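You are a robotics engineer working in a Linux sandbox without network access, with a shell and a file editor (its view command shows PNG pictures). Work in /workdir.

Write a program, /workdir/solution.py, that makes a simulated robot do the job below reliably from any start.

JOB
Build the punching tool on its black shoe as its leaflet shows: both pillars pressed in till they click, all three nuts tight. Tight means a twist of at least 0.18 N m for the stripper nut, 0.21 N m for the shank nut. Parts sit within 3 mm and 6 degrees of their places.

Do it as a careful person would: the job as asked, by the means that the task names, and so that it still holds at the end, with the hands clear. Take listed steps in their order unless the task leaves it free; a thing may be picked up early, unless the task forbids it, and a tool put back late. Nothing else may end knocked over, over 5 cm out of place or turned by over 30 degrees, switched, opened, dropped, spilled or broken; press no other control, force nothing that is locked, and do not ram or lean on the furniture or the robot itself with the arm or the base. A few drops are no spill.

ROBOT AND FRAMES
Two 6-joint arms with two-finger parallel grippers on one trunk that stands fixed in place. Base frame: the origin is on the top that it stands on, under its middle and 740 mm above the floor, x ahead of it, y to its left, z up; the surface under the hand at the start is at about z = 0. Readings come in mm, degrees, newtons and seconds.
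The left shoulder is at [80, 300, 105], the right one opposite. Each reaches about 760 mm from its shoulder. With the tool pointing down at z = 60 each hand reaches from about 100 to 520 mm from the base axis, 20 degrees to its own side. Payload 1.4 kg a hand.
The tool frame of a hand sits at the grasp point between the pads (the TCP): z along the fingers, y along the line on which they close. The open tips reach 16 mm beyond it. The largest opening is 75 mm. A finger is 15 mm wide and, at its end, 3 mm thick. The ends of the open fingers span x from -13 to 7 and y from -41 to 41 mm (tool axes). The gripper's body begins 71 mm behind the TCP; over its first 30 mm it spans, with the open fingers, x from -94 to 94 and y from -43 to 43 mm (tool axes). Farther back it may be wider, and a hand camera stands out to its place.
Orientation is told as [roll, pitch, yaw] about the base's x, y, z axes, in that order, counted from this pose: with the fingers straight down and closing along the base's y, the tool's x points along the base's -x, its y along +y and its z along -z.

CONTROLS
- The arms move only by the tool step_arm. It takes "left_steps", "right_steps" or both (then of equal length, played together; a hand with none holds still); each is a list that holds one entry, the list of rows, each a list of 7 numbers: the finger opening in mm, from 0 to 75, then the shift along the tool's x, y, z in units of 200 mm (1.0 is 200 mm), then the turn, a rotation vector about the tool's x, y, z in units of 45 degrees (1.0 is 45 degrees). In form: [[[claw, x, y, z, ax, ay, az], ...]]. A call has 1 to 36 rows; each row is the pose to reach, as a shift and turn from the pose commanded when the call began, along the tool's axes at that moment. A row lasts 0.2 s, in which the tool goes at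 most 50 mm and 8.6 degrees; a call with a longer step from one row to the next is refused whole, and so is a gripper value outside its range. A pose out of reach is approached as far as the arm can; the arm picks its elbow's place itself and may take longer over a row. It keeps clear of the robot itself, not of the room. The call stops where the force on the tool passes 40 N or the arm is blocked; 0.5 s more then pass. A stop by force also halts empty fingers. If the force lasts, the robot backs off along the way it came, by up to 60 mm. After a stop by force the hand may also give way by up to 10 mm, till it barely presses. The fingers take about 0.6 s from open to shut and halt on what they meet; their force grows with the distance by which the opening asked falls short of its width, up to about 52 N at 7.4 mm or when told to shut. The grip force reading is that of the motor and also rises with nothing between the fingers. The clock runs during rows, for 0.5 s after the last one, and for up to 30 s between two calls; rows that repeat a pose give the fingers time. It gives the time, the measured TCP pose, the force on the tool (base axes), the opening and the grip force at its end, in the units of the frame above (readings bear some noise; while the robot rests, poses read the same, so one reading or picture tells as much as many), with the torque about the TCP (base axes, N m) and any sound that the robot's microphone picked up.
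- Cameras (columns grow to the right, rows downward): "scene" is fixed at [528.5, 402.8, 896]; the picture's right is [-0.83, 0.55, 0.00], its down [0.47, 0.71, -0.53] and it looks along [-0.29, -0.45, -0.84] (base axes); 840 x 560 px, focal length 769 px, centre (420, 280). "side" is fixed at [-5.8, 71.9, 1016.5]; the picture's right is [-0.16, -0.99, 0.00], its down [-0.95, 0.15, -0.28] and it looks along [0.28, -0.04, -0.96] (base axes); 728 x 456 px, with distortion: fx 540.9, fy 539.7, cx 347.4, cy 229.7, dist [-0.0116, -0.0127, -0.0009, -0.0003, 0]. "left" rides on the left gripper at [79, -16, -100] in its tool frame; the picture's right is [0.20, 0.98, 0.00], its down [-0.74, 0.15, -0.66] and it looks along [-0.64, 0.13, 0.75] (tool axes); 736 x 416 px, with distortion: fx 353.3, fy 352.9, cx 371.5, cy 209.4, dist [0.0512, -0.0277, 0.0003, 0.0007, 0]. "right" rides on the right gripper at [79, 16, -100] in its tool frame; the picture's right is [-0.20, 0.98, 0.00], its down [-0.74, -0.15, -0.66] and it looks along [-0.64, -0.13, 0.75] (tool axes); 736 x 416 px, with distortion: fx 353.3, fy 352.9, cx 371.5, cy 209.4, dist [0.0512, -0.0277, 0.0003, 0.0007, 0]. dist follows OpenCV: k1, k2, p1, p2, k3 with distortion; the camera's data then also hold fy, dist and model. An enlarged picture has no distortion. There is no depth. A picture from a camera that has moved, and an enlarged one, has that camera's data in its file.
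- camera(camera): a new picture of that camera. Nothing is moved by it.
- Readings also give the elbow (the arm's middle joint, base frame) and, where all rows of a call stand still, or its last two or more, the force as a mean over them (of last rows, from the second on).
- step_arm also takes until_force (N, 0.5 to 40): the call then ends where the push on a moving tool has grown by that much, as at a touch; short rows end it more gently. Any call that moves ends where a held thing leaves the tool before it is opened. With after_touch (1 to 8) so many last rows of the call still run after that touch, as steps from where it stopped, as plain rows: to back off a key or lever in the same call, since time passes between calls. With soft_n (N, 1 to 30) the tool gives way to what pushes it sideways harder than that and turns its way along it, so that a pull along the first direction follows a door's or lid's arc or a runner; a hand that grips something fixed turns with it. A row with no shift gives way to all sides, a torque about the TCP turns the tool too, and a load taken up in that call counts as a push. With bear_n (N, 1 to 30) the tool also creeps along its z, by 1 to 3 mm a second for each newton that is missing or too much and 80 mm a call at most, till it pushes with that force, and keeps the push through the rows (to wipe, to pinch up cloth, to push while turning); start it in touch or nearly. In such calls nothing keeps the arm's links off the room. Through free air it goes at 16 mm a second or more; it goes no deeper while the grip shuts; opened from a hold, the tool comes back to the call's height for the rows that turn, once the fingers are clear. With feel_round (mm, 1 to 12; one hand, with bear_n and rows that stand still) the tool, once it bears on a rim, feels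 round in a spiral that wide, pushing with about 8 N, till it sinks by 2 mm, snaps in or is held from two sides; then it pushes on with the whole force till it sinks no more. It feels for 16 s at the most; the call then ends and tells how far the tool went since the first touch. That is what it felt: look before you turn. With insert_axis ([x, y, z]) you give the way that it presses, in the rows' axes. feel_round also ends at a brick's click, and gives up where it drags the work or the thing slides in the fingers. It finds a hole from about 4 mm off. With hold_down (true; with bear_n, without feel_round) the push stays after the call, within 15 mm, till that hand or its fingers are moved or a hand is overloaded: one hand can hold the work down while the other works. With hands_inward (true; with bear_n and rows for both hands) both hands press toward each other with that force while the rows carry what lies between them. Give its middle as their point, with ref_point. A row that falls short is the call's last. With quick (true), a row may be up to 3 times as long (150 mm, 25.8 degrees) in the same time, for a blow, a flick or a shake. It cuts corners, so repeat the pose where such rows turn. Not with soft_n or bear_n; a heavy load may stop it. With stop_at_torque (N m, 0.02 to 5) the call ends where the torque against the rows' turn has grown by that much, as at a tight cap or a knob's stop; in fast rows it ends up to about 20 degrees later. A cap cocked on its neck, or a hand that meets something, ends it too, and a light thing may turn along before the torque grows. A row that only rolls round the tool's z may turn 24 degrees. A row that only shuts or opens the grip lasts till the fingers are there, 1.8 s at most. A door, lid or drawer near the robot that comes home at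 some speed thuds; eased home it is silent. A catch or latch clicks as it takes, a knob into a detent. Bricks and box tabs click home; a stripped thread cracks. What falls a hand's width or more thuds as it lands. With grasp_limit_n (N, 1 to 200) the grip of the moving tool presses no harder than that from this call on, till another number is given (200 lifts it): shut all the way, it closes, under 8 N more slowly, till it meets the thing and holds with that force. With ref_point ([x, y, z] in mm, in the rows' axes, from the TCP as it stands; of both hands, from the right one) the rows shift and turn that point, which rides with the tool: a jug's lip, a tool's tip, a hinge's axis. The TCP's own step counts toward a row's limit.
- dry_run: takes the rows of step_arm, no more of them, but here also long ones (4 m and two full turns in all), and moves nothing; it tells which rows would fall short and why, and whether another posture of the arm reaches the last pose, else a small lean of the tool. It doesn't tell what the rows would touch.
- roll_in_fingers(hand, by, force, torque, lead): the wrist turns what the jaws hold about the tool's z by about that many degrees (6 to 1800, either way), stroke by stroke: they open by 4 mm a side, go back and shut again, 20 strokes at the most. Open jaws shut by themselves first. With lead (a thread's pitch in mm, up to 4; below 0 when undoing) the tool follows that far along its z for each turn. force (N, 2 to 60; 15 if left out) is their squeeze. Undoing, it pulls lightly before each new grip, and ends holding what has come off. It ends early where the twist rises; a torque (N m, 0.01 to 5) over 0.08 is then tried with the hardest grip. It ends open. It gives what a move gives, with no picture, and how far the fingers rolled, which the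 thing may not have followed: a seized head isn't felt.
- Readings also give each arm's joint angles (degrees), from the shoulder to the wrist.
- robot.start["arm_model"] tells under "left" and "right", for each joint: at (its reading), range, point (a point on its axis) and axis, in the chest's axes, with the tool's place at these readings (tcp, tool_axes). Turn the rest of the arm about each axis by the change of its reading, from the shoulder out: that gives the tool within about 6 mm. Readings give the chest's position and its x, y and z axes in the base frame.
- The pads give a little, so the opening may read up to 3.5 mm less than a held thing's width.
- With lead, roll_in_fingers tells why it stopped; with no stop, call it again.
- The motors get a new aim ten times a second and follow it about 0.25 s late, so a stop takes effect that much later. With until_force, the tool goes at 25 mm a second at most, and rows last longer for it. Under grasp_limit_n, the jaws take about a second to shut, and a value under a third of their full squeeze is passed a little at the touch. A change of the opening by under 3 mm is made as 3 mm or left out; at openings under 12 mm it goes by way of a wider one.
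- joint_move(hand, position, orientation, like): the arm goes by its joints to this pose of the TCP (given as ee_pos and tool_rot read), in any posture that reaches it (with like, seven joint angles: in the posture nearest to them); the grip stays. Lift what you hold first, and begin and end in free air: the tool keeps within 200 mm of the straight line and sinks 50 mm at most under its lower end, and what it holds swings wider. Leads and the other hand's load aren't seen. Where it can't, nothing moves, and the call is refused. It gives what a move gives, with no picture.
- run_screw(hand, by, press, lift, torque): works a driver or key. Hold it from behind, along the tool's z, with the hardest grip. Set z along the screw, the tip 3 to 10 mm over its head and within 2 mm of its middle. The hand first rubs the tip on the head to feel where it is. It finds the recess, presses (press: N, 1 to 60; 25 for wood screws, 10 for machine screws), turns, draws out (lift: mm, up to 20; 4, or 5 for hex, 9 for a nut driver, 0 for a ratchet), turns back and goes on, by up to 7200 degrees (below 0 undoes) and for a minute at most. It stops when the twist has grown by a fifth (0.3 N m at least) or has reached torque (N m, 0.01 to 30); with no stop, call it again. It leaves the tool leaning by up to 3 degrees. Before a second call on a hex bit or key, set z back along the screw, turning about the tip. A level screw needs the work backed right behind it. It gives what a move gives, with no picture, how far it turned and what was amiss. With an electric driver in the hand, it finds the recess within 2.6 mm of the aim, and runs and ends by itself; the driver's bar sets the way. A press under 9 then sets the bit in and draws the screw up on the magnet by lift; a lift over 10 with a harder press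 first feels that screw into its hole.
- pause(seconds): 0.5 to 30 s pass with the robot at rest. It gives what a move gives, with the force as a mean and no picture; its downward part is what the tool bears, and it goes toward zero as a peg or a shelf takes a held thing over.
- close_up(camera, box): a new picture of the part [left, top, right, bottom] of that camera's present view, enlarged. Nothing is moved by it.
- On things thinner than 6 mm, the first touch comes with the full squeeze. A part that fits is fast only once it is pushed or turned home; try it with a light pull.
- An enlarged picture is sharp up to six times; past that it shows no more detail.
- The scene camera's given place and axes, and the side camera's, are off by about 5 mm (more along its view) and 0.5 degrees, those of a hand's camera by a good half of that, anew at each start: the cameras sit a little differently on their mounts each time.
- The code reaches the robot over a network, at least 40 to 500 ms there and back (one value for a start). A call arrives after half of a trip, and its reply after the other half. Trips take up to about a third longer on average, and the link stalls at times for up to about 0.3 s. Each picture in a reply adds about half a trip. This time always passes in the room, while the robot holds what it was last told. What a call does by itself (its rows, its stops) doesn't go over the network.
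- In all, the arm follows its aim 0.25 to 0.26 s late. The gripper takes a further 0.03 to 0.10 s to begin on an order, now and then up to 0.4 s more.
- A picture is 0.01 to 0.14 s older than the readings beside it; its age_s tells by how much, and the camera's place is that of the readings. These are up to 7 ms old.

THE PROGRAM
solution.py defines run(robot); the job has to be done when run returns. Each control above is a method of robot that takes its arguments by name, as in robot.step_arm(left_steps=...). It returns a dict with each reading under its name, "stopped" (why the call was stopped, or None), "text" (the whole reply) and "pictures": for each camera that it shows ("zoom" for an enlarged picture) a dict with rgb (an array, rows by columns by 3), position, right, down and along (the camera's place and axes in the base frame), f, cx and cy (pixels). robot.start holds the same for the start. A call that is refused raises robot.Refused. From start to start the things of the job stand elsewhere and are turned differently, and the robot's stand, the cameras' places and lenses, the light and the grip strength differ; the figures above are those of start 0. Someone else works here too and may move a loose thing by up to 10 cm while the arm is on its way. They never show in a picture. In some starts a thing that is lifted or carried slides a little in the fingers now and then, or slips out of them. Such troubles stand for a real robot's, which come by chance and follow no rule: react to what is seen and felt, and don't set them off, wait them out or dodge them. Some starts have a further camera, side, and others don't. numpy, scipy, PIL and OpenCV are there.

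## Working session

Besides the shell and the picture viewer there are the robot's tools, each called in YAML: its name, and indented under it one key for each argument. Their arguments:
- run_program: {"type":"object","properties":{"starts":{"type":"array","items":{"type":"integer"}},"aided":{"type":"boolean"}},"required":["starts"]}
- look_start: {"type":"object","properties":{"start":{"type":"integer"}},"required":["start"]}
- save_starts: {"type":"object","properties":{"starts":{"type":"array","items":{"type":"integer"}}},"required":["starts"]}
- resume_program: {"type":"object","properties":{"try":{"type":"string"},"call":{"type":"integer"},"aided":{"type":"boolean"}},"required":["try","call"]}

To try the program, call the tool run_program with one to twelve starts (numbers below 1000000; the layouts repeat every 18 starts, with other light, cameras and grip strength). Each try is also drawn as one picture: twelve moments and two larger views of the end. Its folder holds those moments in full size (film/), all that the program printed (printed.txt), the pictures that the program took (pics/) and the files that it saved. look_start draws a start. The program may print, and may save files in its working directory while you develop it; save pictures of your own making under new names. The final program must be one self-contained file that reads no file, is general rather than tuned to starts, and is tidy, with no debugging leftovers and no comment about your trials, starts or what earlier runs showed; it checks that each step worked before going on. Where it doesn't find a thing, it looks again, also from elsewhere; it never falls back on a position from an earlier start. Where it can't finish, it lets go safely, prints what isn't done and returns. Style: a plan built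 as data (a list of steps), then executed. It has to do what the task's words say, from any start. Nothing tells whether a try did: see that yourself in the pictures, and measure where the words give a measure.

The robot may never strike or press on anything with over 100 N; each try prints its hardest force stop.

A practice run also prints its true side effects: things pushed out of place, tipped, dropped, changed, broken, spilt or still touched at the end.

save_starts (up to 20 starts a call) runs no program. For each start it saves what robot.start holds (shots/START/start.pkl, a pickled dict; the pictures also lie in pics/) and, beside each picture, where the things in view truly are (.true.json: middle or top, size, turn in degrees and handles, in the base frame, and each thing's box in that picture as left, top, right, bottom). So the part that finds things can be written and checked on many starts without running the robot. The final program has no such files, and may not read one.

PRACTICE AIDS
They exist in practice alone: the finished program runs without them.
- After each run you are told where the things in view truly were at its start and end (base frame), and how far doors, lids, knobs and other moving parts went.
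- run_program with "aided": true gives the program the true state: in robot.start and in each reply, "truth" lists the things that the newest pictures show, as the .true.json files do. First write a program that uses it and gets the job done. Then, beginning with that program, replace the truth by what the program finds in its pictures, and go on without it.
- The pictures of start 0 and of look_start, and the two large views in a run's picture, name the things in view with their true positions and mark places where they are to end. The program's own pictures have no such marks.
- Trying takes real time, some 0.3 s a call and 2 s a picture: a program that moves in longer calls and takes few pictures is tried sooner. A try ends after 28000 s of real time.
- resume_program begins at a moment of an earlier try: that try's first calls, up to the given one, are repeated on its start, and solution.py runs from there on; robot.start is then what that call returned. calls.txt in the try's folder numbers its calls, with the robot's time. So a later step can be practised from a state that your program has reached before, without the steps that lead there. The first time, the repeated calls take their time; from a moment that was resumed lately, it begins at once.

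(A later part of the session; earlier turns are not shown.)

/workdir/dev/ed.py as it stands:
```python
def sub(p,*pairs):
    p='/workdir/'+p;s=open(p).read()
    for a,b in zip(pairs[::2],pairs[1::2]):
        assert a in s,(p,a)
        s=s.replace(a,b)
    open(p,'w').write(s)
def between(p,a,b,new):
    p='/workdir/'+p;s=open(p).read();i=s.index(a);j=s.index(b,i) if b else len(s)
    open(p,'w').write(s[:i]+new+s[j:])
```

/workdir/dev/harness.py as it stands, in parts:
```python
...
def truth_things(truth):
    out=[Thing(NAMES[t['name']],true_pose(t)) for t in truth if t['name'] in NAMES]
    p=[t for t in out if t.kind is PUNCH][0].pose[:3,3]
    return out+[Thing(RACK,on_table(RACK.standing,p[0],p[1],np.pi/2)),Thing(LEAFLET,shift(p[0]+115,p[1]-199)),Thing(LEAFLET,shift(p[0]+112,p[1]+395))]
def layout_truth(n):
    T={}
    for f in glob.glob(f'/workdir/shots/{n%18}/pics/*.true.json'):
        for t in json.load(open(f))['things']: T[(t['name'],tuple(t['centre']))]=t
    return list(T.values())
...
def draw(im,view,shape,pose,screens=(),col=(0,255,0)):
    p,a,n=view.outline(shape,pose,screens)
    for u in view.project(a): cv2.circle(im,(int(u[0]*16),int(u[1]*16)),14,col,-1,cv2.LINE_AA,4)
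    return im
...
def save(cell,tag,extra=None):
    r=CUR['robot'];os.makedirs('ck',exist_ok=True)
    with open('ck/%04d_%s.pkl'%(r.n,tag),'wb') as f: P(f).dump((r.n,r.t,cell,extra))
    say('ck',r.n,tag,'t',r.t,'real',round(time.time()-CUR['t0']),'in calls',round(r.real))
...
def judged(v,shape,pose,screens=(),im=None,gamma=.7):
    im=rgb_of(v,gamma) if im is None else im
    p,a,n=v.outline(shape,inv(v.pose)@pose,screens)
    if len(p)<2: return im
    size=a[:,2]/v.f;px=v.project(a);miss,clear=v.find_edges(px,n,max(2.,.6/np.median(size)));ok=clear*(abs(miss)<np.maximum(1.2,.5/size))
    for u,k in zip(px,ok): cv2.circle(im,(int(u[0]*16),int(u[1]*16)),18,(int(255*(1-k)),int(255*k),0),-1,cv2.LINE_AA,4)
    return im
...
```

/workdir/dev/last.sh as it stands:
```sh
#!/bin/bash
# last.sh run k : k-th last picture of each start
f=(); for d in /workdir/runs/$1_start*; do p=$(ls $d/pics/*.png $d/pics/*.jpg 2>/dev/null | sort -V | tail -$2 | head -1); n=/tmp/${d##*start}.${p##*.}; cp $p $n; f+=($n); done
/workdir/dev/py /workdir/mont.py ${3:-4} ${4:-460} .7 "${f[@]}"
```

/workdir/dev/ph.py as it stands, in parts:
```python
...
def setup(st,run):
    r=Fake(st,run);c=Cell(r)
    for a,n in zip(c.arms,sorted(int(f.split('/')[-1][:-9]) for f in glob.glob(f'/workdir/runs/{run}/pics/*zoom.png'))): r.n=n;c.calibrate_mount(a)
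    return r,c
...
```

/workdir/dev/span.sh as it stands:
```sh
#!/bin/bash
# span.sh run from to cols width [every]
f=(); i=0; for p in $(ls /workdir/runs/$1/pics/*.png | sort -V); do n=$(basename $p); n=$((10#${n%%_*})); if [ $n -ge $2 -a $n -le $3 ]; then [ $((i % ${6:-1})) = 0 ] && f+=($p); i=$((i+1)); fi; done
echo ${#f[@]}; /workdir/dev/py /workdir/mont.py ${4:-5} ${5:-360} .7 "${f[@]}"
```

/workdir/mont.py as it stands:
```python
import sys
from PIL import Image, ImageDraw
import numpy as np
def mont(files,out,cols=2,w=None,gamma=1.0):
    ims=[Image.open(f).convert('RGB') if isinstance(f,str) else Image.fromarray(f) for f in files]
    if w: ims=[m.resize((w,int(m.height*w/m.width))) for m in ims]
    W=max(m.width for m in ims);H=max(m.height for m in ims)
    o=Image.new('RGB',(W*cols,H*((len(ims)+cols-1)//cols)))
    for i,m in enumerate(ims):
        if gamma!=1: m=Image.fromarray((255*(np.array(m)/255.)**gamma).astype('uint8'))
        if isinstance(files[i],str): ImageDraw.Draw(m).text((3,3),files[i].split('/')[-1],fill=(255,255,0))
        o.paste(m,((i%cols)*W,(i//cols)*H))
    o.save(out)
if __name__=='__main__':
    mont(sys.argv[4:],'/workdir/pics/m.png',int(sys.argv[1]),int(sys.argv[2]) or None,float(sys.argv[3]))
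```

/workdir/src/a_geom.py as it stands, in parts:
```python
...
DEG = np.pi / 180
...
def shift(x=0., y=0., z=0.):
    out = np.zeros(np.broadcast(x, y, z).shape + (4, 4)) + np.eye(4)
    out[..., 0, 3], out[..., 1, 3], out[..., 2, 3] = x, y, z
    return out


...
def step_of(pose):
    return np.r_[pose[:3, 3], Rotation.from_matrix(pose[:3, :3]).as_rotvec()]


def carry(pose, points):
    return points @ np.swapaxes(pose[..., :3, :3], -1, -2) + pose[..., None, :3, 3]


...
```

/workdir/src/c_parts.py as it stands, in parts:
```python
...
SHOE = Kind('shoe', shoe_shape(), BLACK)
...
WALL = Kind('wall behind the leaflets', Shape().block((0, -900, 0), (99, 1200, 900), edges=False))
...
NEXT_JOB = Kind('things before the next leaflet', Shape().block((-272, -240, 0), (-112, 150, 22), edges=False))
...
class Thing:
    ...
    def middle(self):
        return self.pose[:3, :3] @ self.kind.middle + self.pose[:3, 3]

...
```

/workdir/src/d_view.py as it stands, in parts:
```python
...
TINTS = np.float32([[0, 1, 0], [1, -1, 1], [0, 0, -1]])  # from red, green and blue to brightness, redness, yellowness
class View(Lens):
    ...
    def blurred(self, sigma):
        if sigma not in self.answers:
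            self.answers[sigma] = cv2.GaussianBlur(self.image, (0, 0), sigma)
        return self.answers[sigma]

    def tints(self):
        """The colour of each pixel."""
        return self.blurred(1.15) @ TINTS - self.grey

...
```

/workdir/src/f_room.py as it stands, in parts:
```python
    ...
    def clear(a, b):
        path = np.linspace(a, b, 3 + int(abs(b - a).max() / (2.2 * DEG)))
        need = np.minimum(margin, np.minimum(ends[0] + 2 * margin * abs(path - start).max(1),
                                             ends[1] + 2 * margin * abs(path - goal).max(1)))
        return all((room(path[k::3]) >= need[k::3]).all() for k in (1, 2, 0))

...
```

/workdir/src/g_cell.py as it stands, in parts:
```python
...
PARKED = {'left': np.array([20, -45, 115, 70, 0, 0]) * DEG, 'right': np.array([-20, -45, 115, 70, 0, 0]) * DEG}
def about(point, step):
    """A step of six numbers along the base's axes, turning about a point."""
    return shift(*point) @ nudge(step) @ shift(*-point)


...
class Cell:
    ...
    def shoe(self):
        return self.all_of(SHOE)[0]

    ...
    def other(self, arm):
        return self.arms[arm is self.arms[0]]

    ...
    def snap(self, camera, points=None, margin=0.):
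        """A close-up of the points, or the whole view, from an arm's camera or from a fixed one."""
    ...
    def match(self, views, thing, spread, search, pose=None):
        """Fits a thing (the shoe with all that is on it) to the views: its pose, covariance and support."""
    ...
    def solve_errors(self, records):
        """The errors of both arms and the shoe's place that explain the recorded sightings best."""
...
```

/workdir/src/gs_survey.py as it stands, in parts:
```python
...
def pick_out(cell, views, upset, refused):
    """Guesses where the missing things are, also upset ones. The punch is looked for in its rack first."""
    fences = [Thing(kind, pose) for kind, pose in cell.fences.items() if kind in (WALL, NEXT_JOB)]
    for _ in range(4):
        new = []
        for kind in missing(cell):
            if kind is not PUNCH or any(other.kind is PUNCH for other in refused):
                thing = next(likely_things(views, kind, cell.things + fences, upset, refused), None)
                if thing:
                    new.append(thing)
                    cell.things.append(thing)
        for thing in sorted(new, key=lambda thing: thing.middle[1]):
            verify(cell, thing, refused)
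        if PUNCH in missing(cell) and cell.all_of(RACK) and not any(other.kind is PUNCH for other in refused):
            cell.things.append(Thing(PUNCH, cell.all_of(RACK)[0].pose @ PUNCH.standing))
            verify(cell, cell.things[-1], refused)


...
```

View /workdir/pics/m.png

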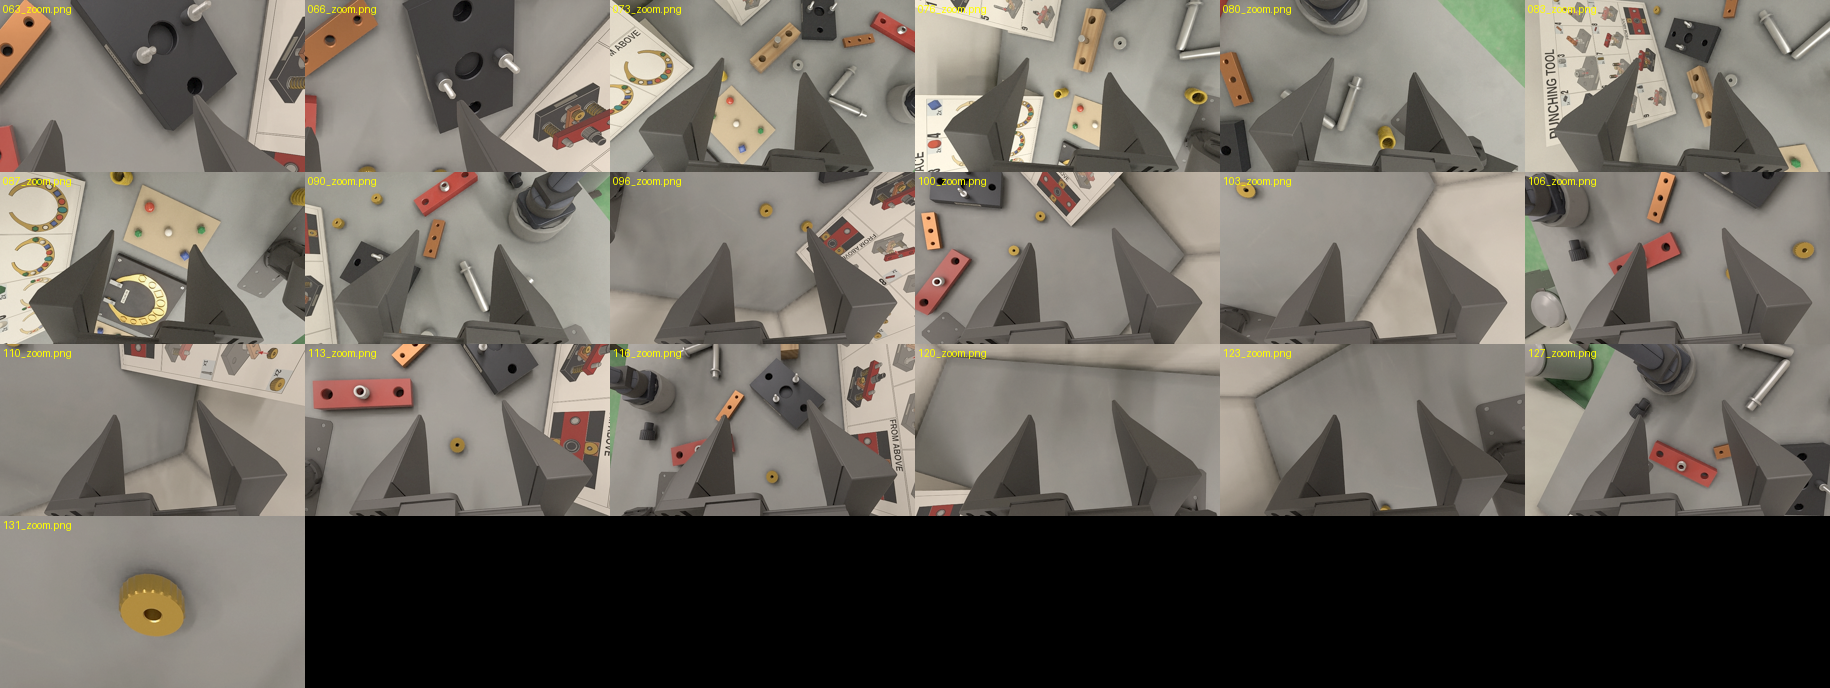

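```bash
cd /workdir; cat > /tmp/e.py <<'E'
from ed import *
sub('src/d_view.py','''    def tints(self):
        """The colour of each pixel."""
        return self.blurred(1.15) @ TINTS - self.grey''','''    @functools.lru_cache(1)
    def tints(self):
        """The colour of each pixel."""
        return cv2.GaussianBlur(self.image, (0, 0), 1.15) @ TINTS - self.grey''')
sub('src/gs_survey.py','''    fences = [Thing(kind, pose) for kind, pose in cell.fences.items() if kind in (WALL, NEXT_JOB)]
''','''    fences = [Thing(kind, pose) for kind, pose in cell.fences.items() if kind in (WALL, NEXT_JOB)]
    for view in views:
        view.answers.clear()
''')
E
dev/py /tmp/e.py; dev/py /workdir/dev/mem.py; dev/last.sh 077 2
```

```text
imports now 97 peak 97 MB 0s
mounts now 108 peak 135 MB 1s
viewpoints now 108 peak 165 MB 1s
views now 171 peak 171 MB 1s
fixtures now 262 peak 262 MB 12s
pick now 234 peak 262 MB 55s
G[0 0 0] leafl[0 0 0] leafl[ -4 -15   0] plate[-9 13  0] rack[-6 -9  0] bar[-8  6  0] nut[-1  6  0] nut[6 8 0] sprin[-16 -14   0] sprin[-2  8  0] shank[12  6  0]a4 pilla[-9 11  0]a0 pilla[ -7 -13   0]a2 die[-14  -4   0] punch[-6 -9  0]
{('edges', 2): 32, ('edges', 3): 9, ('edges', 4): 1}
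upset punch plate now 239 peak 262 MB 83s
upset pillar now 263 peak 264 MB 141s
upset stripper nut now 238 peak 302 MB 151s
```

View /workdir/pics/m.png

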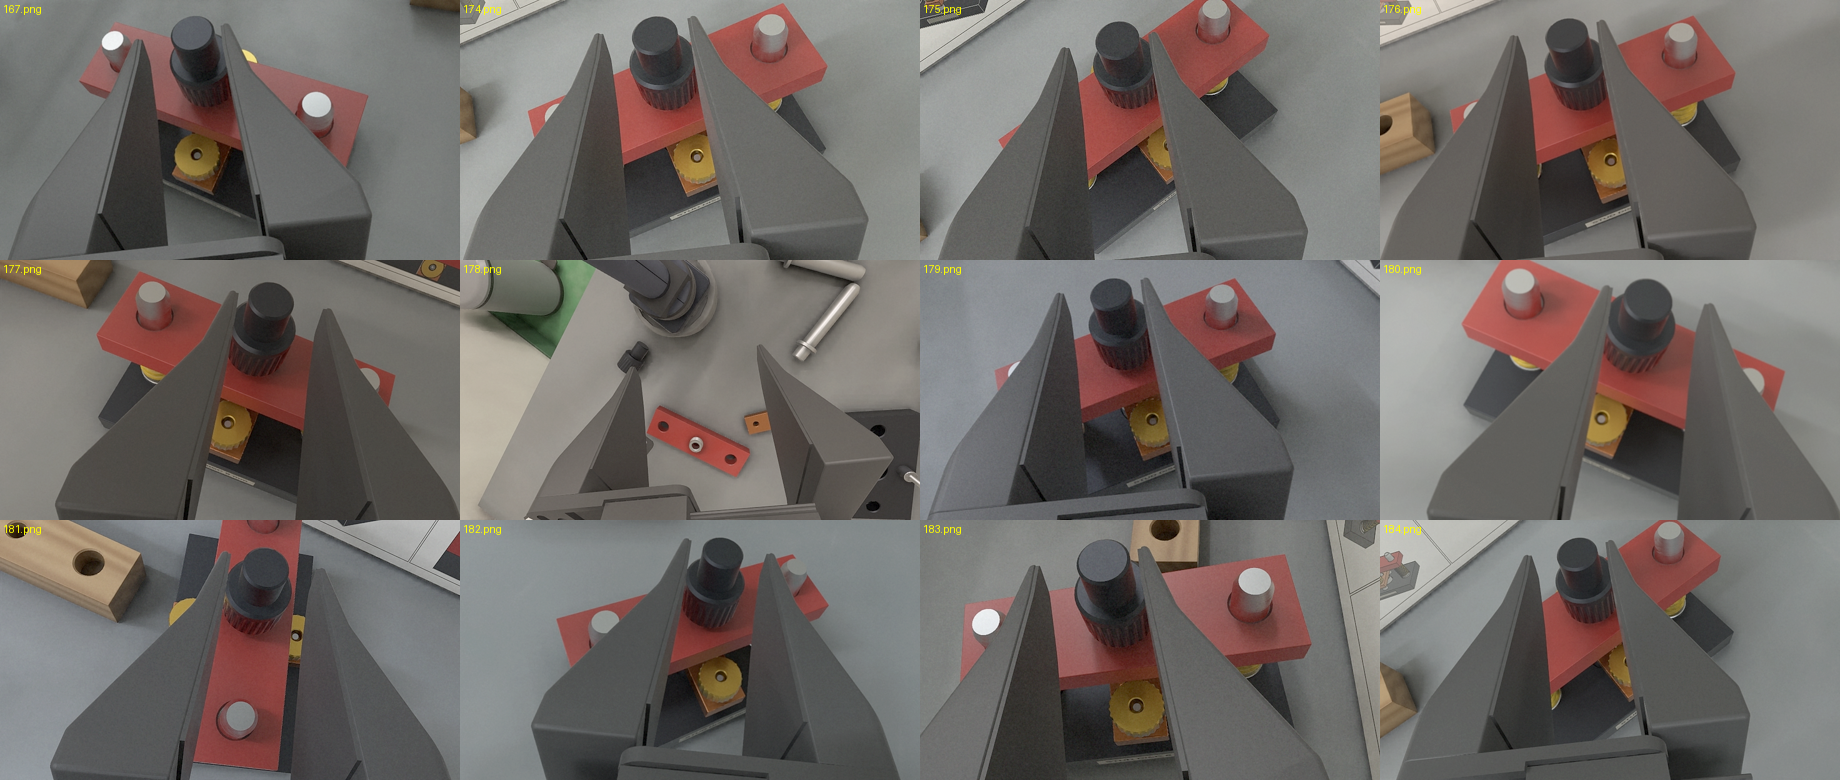

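```bash
cd /workdir; P=runs/077_start183/pics; dev/py /workdir/mont.py 7 262 .7 $(ls /workdir/$P/*zoom.png | sort -V | tail -62 | head -56); cp pics/m.png pics/m2.png; dev/span.sh 077_start182 8 150 8 230
```

```text
44
```

View /workdir/pics/m2.png

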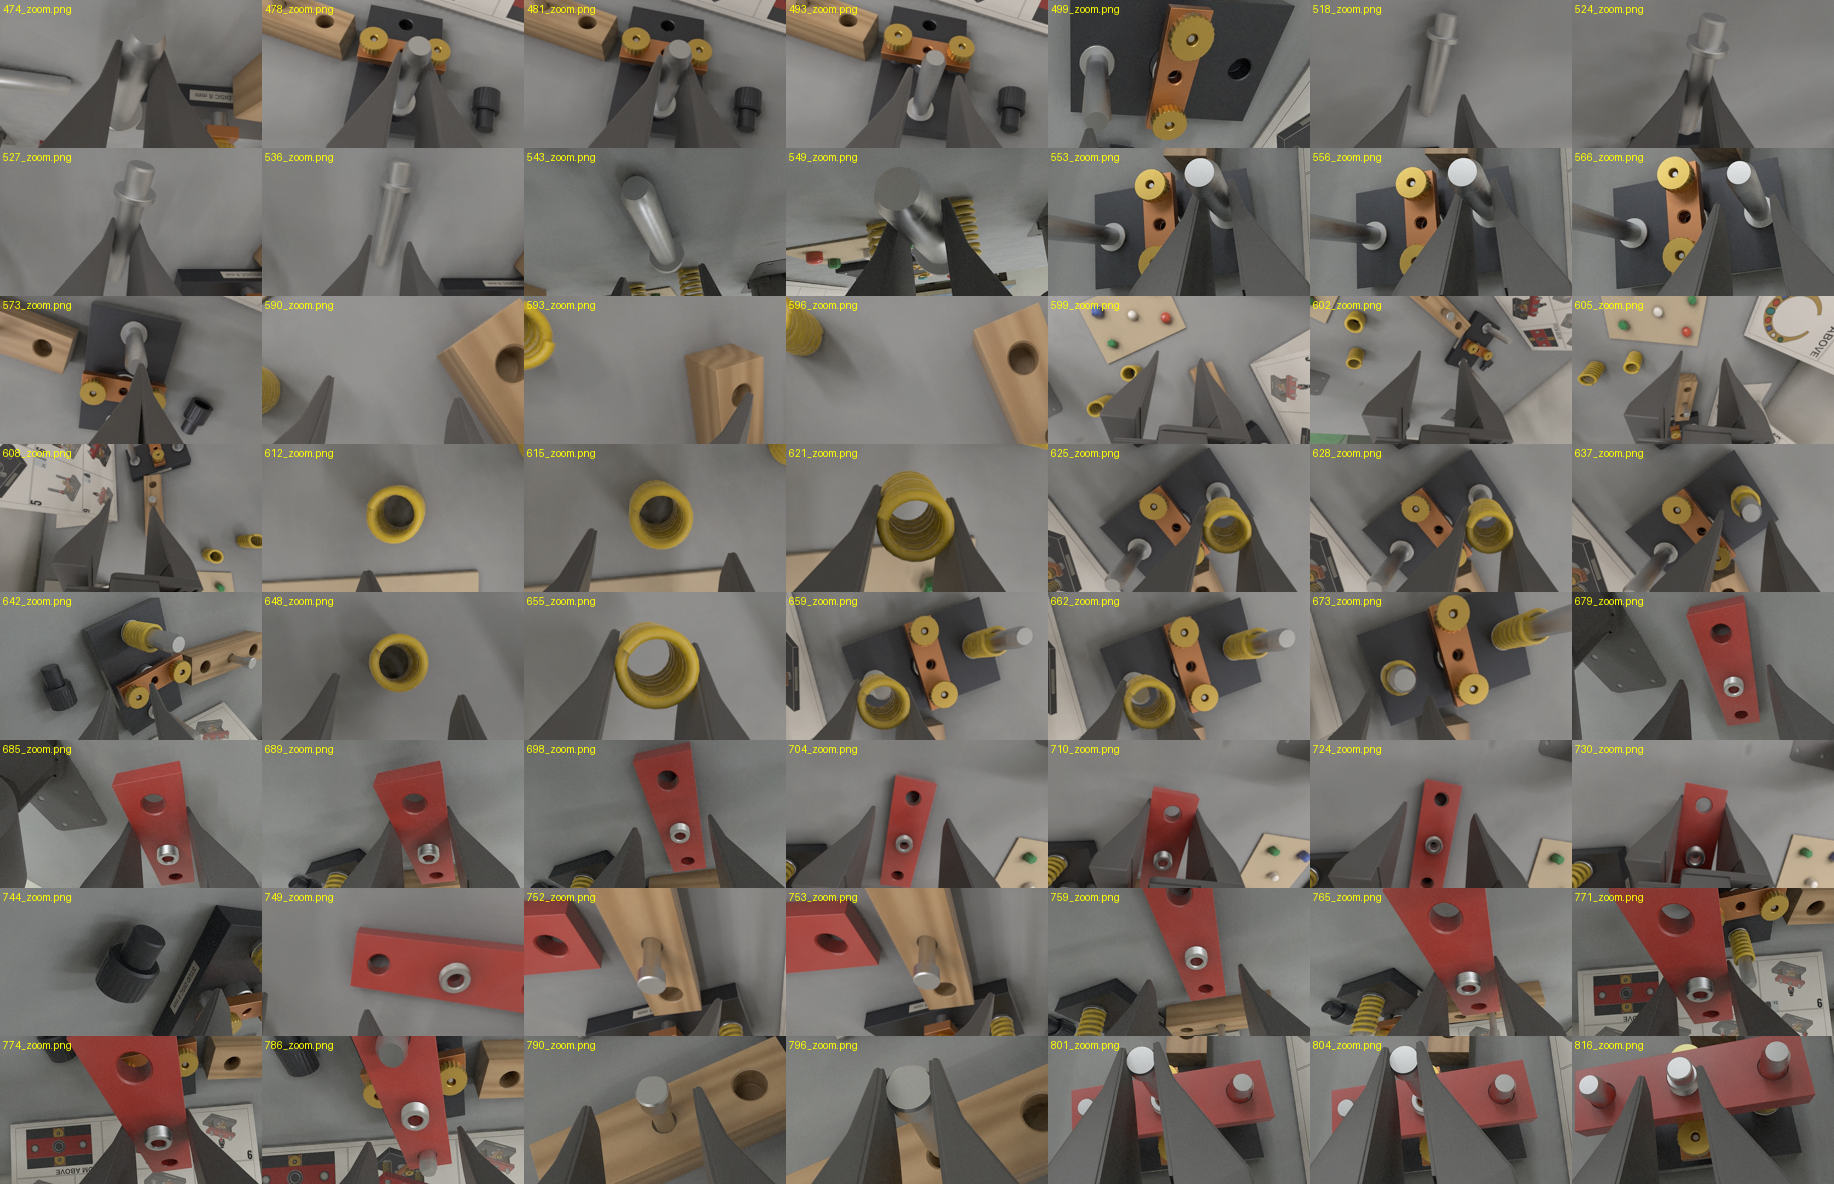

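View /workdir/pics/m.png

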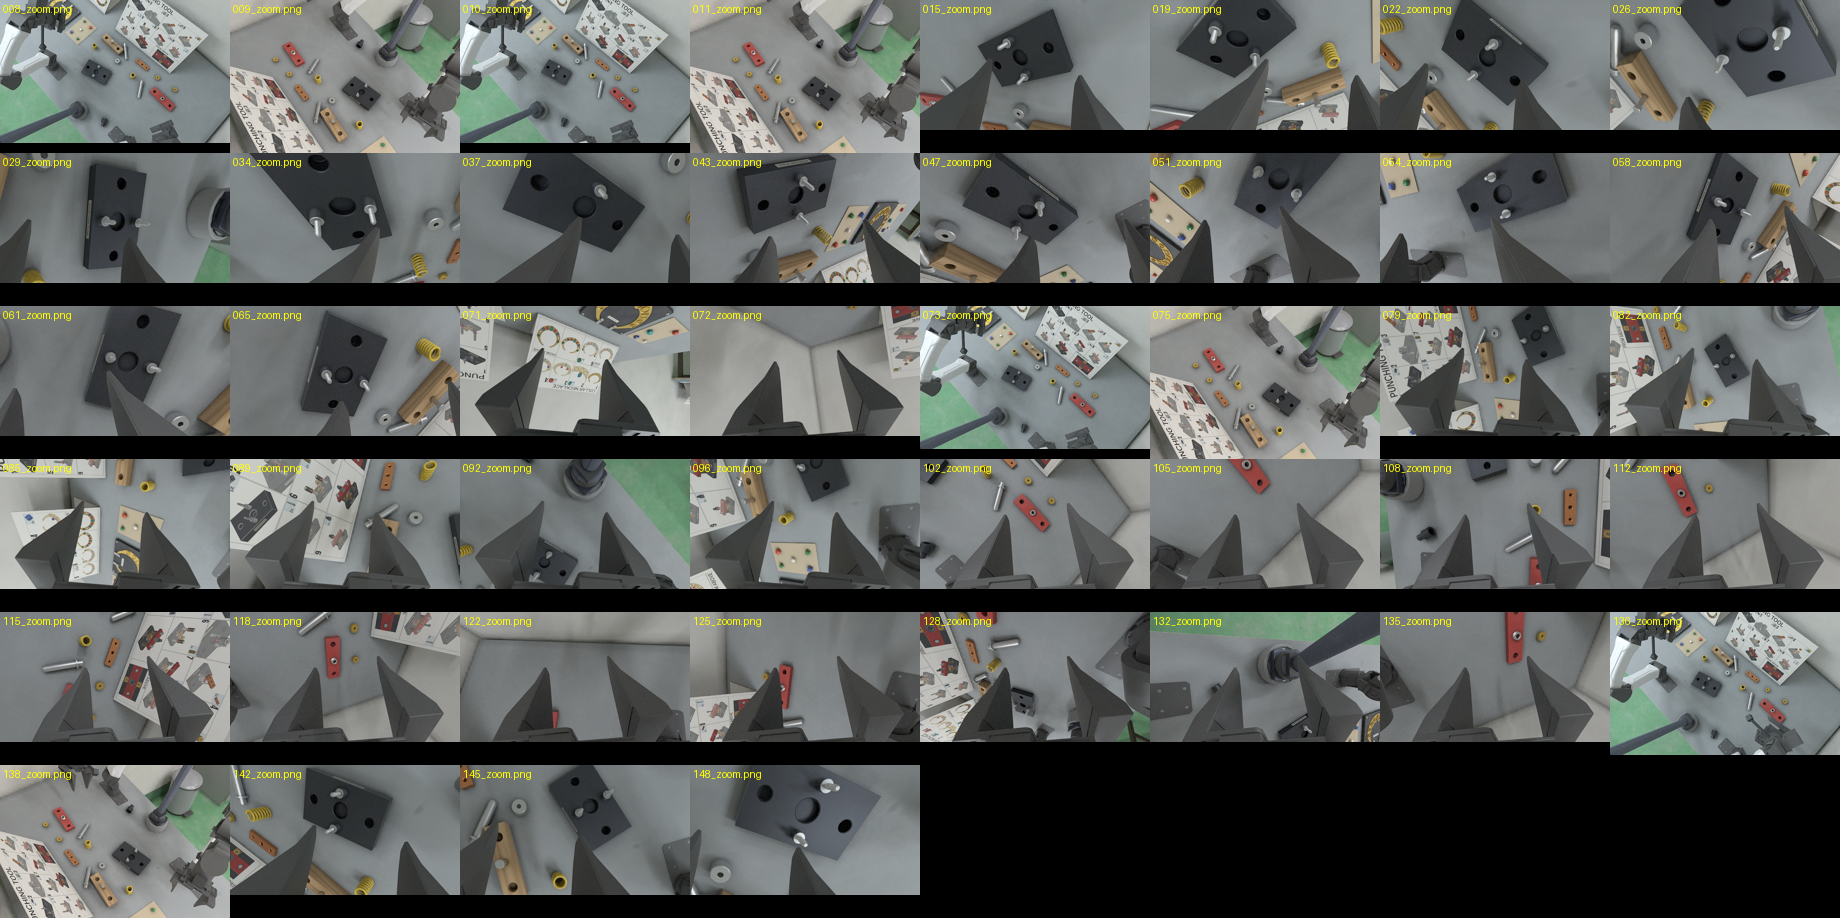

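save_starts:
  starts: [182,183]

```text
shots/182: start.pkl, pics/000_scene.true.json, pics/000_right.true.json, pics/000_left.true.json, pics/000_side.true.json
shots/183: start.pkl, pics/000_scene.true.json, pics/000_right.true.json, pics/000_left.true.json, pics/000_side.true.json
```

```bash
cd /workdir; cat > dev/r182.py <<'E'
from ph import *
st,run=182,'077_start182'
r,c=setup(st,run);T=truth_things(layout_truth(st));c.things+=[t for t in T if t.kind is SHOE];ims=[];records=[]
for a,ns in zip(c.arms,((15,19,22,26,29,34,37),(43,47,51,54,58,61,65))):
    known=len(records);c.other(a).motors=PARKED[c.other(a).name];print('mount',step_of(inv(a.given_mount)@a.mount))
    for n in ns:
        r.n=n;doubt=40. if len(records)-known<2 else 18.;v=c.snap(a,c.shoe.corners);p0=c.shoe.pose
        pose,cov,s=c.match([v],c.shoe,[doubt]*3+[.06]*3,doubt)
        b=max((c.match([v],c.shoe,[doubt]*3+[.06]*3,doubt,about(c.shoe.middle,c.rng.normal(size=6)*[15,15,15,.06,.06,.06])@p0) for _ in range(30)),key=lambda f:f[2])
        d=step_of(inv(v.pose@shift(*carry(inv(v.pose),c.shoe.middle[None])[0]))@b[0]@inv(p0)@v.pose@shift(*carry(inv(v.pose),c.shoe.middle[None])[0]))
        print(n,doubt,'%.2f best %.2f'%(s,b[2]),d[:3].round(),(d[3:]/DEG).round(1))
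        im=judged(v,SHOE.shape,pose);draw(im,v,SHOE.shape,inv(v.pose)@p0,col=(0,100,255));f=f'/tmp/{n}.png';Image.fromarray(im).save(f);ims.append(f)
        if s>.5:
            records.append((a,a.motors+a.slack,inv(v.pose)@pose,inv(v.pose)@shift(*Thing(SHOE,pose).middle),cov));c.solve_errors(records)
os.system('/workdir/dev/py /workdir/mont.py 4 460 1 '+' '.join(ims[7:])+' /workdir/runs/077_start183/pics/710_zoom.png')
E
dev/py /workdir/dev/r182.py
```

```text
mount [ 2.34  1.51  2.68 -0.    0.   -0.  ]
15 40.0 0.84 best 0.85 [-9.  1.  5.] [-3. -3.  2.]
19 40.0 0.82 best 0.82 [-4.  5.  1.] [-0.9 -0.4 -1.3]
22 18.0 0.75 best 0.76 [-2. -0. -1.] [ 0.3 -0.  -0.1]
26 18.0 0.87 best 0.87 [-1. -0.  0.] [0.3 0.4 0.1]
29 18.0 0.85 best 0.85 [0. 1. 1.] [ 0.5 -0.5 -0.3]
34 18.0 0.85 best 0.86 [ 2. -1. -1.] [ 0.1 -0.1 -0.6]
37 18.0 0.81 best 0.82 [-0. -1.  1.] [-1.8 -0.3 -1.3]
mount [-0.07 -2.1   0.23  0.   -0.    0.  ]
43 40.0 0.46 best 0.87 [-27.   2.  -4.] [ 6.4 -4.8  4. ]
47 40.0 0.46 best 0.84 [-36. -20. -19.] [ 6.5 -0.7  4. ]
51 40.0 0.39 best 0.82 [  3. -34. -25.] [1.2 4.  5.1]
54 40.0 0.28 best 0.82 [ 34. -30. -16.] [-2.1  3.7  5.4]
58 40.0 0.54 best 0.86 [-18.  18.  28.] [ 1.3 -7.2 -2.4]
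61 40.0 0.79 best 0.79 [-1.  7. -7.] [ 1.7 -3.4 -0.9]
65 18.0 0.83 best 0.83 [0. 7. 3.] [ 0.6 -0.8 -0.6]
```

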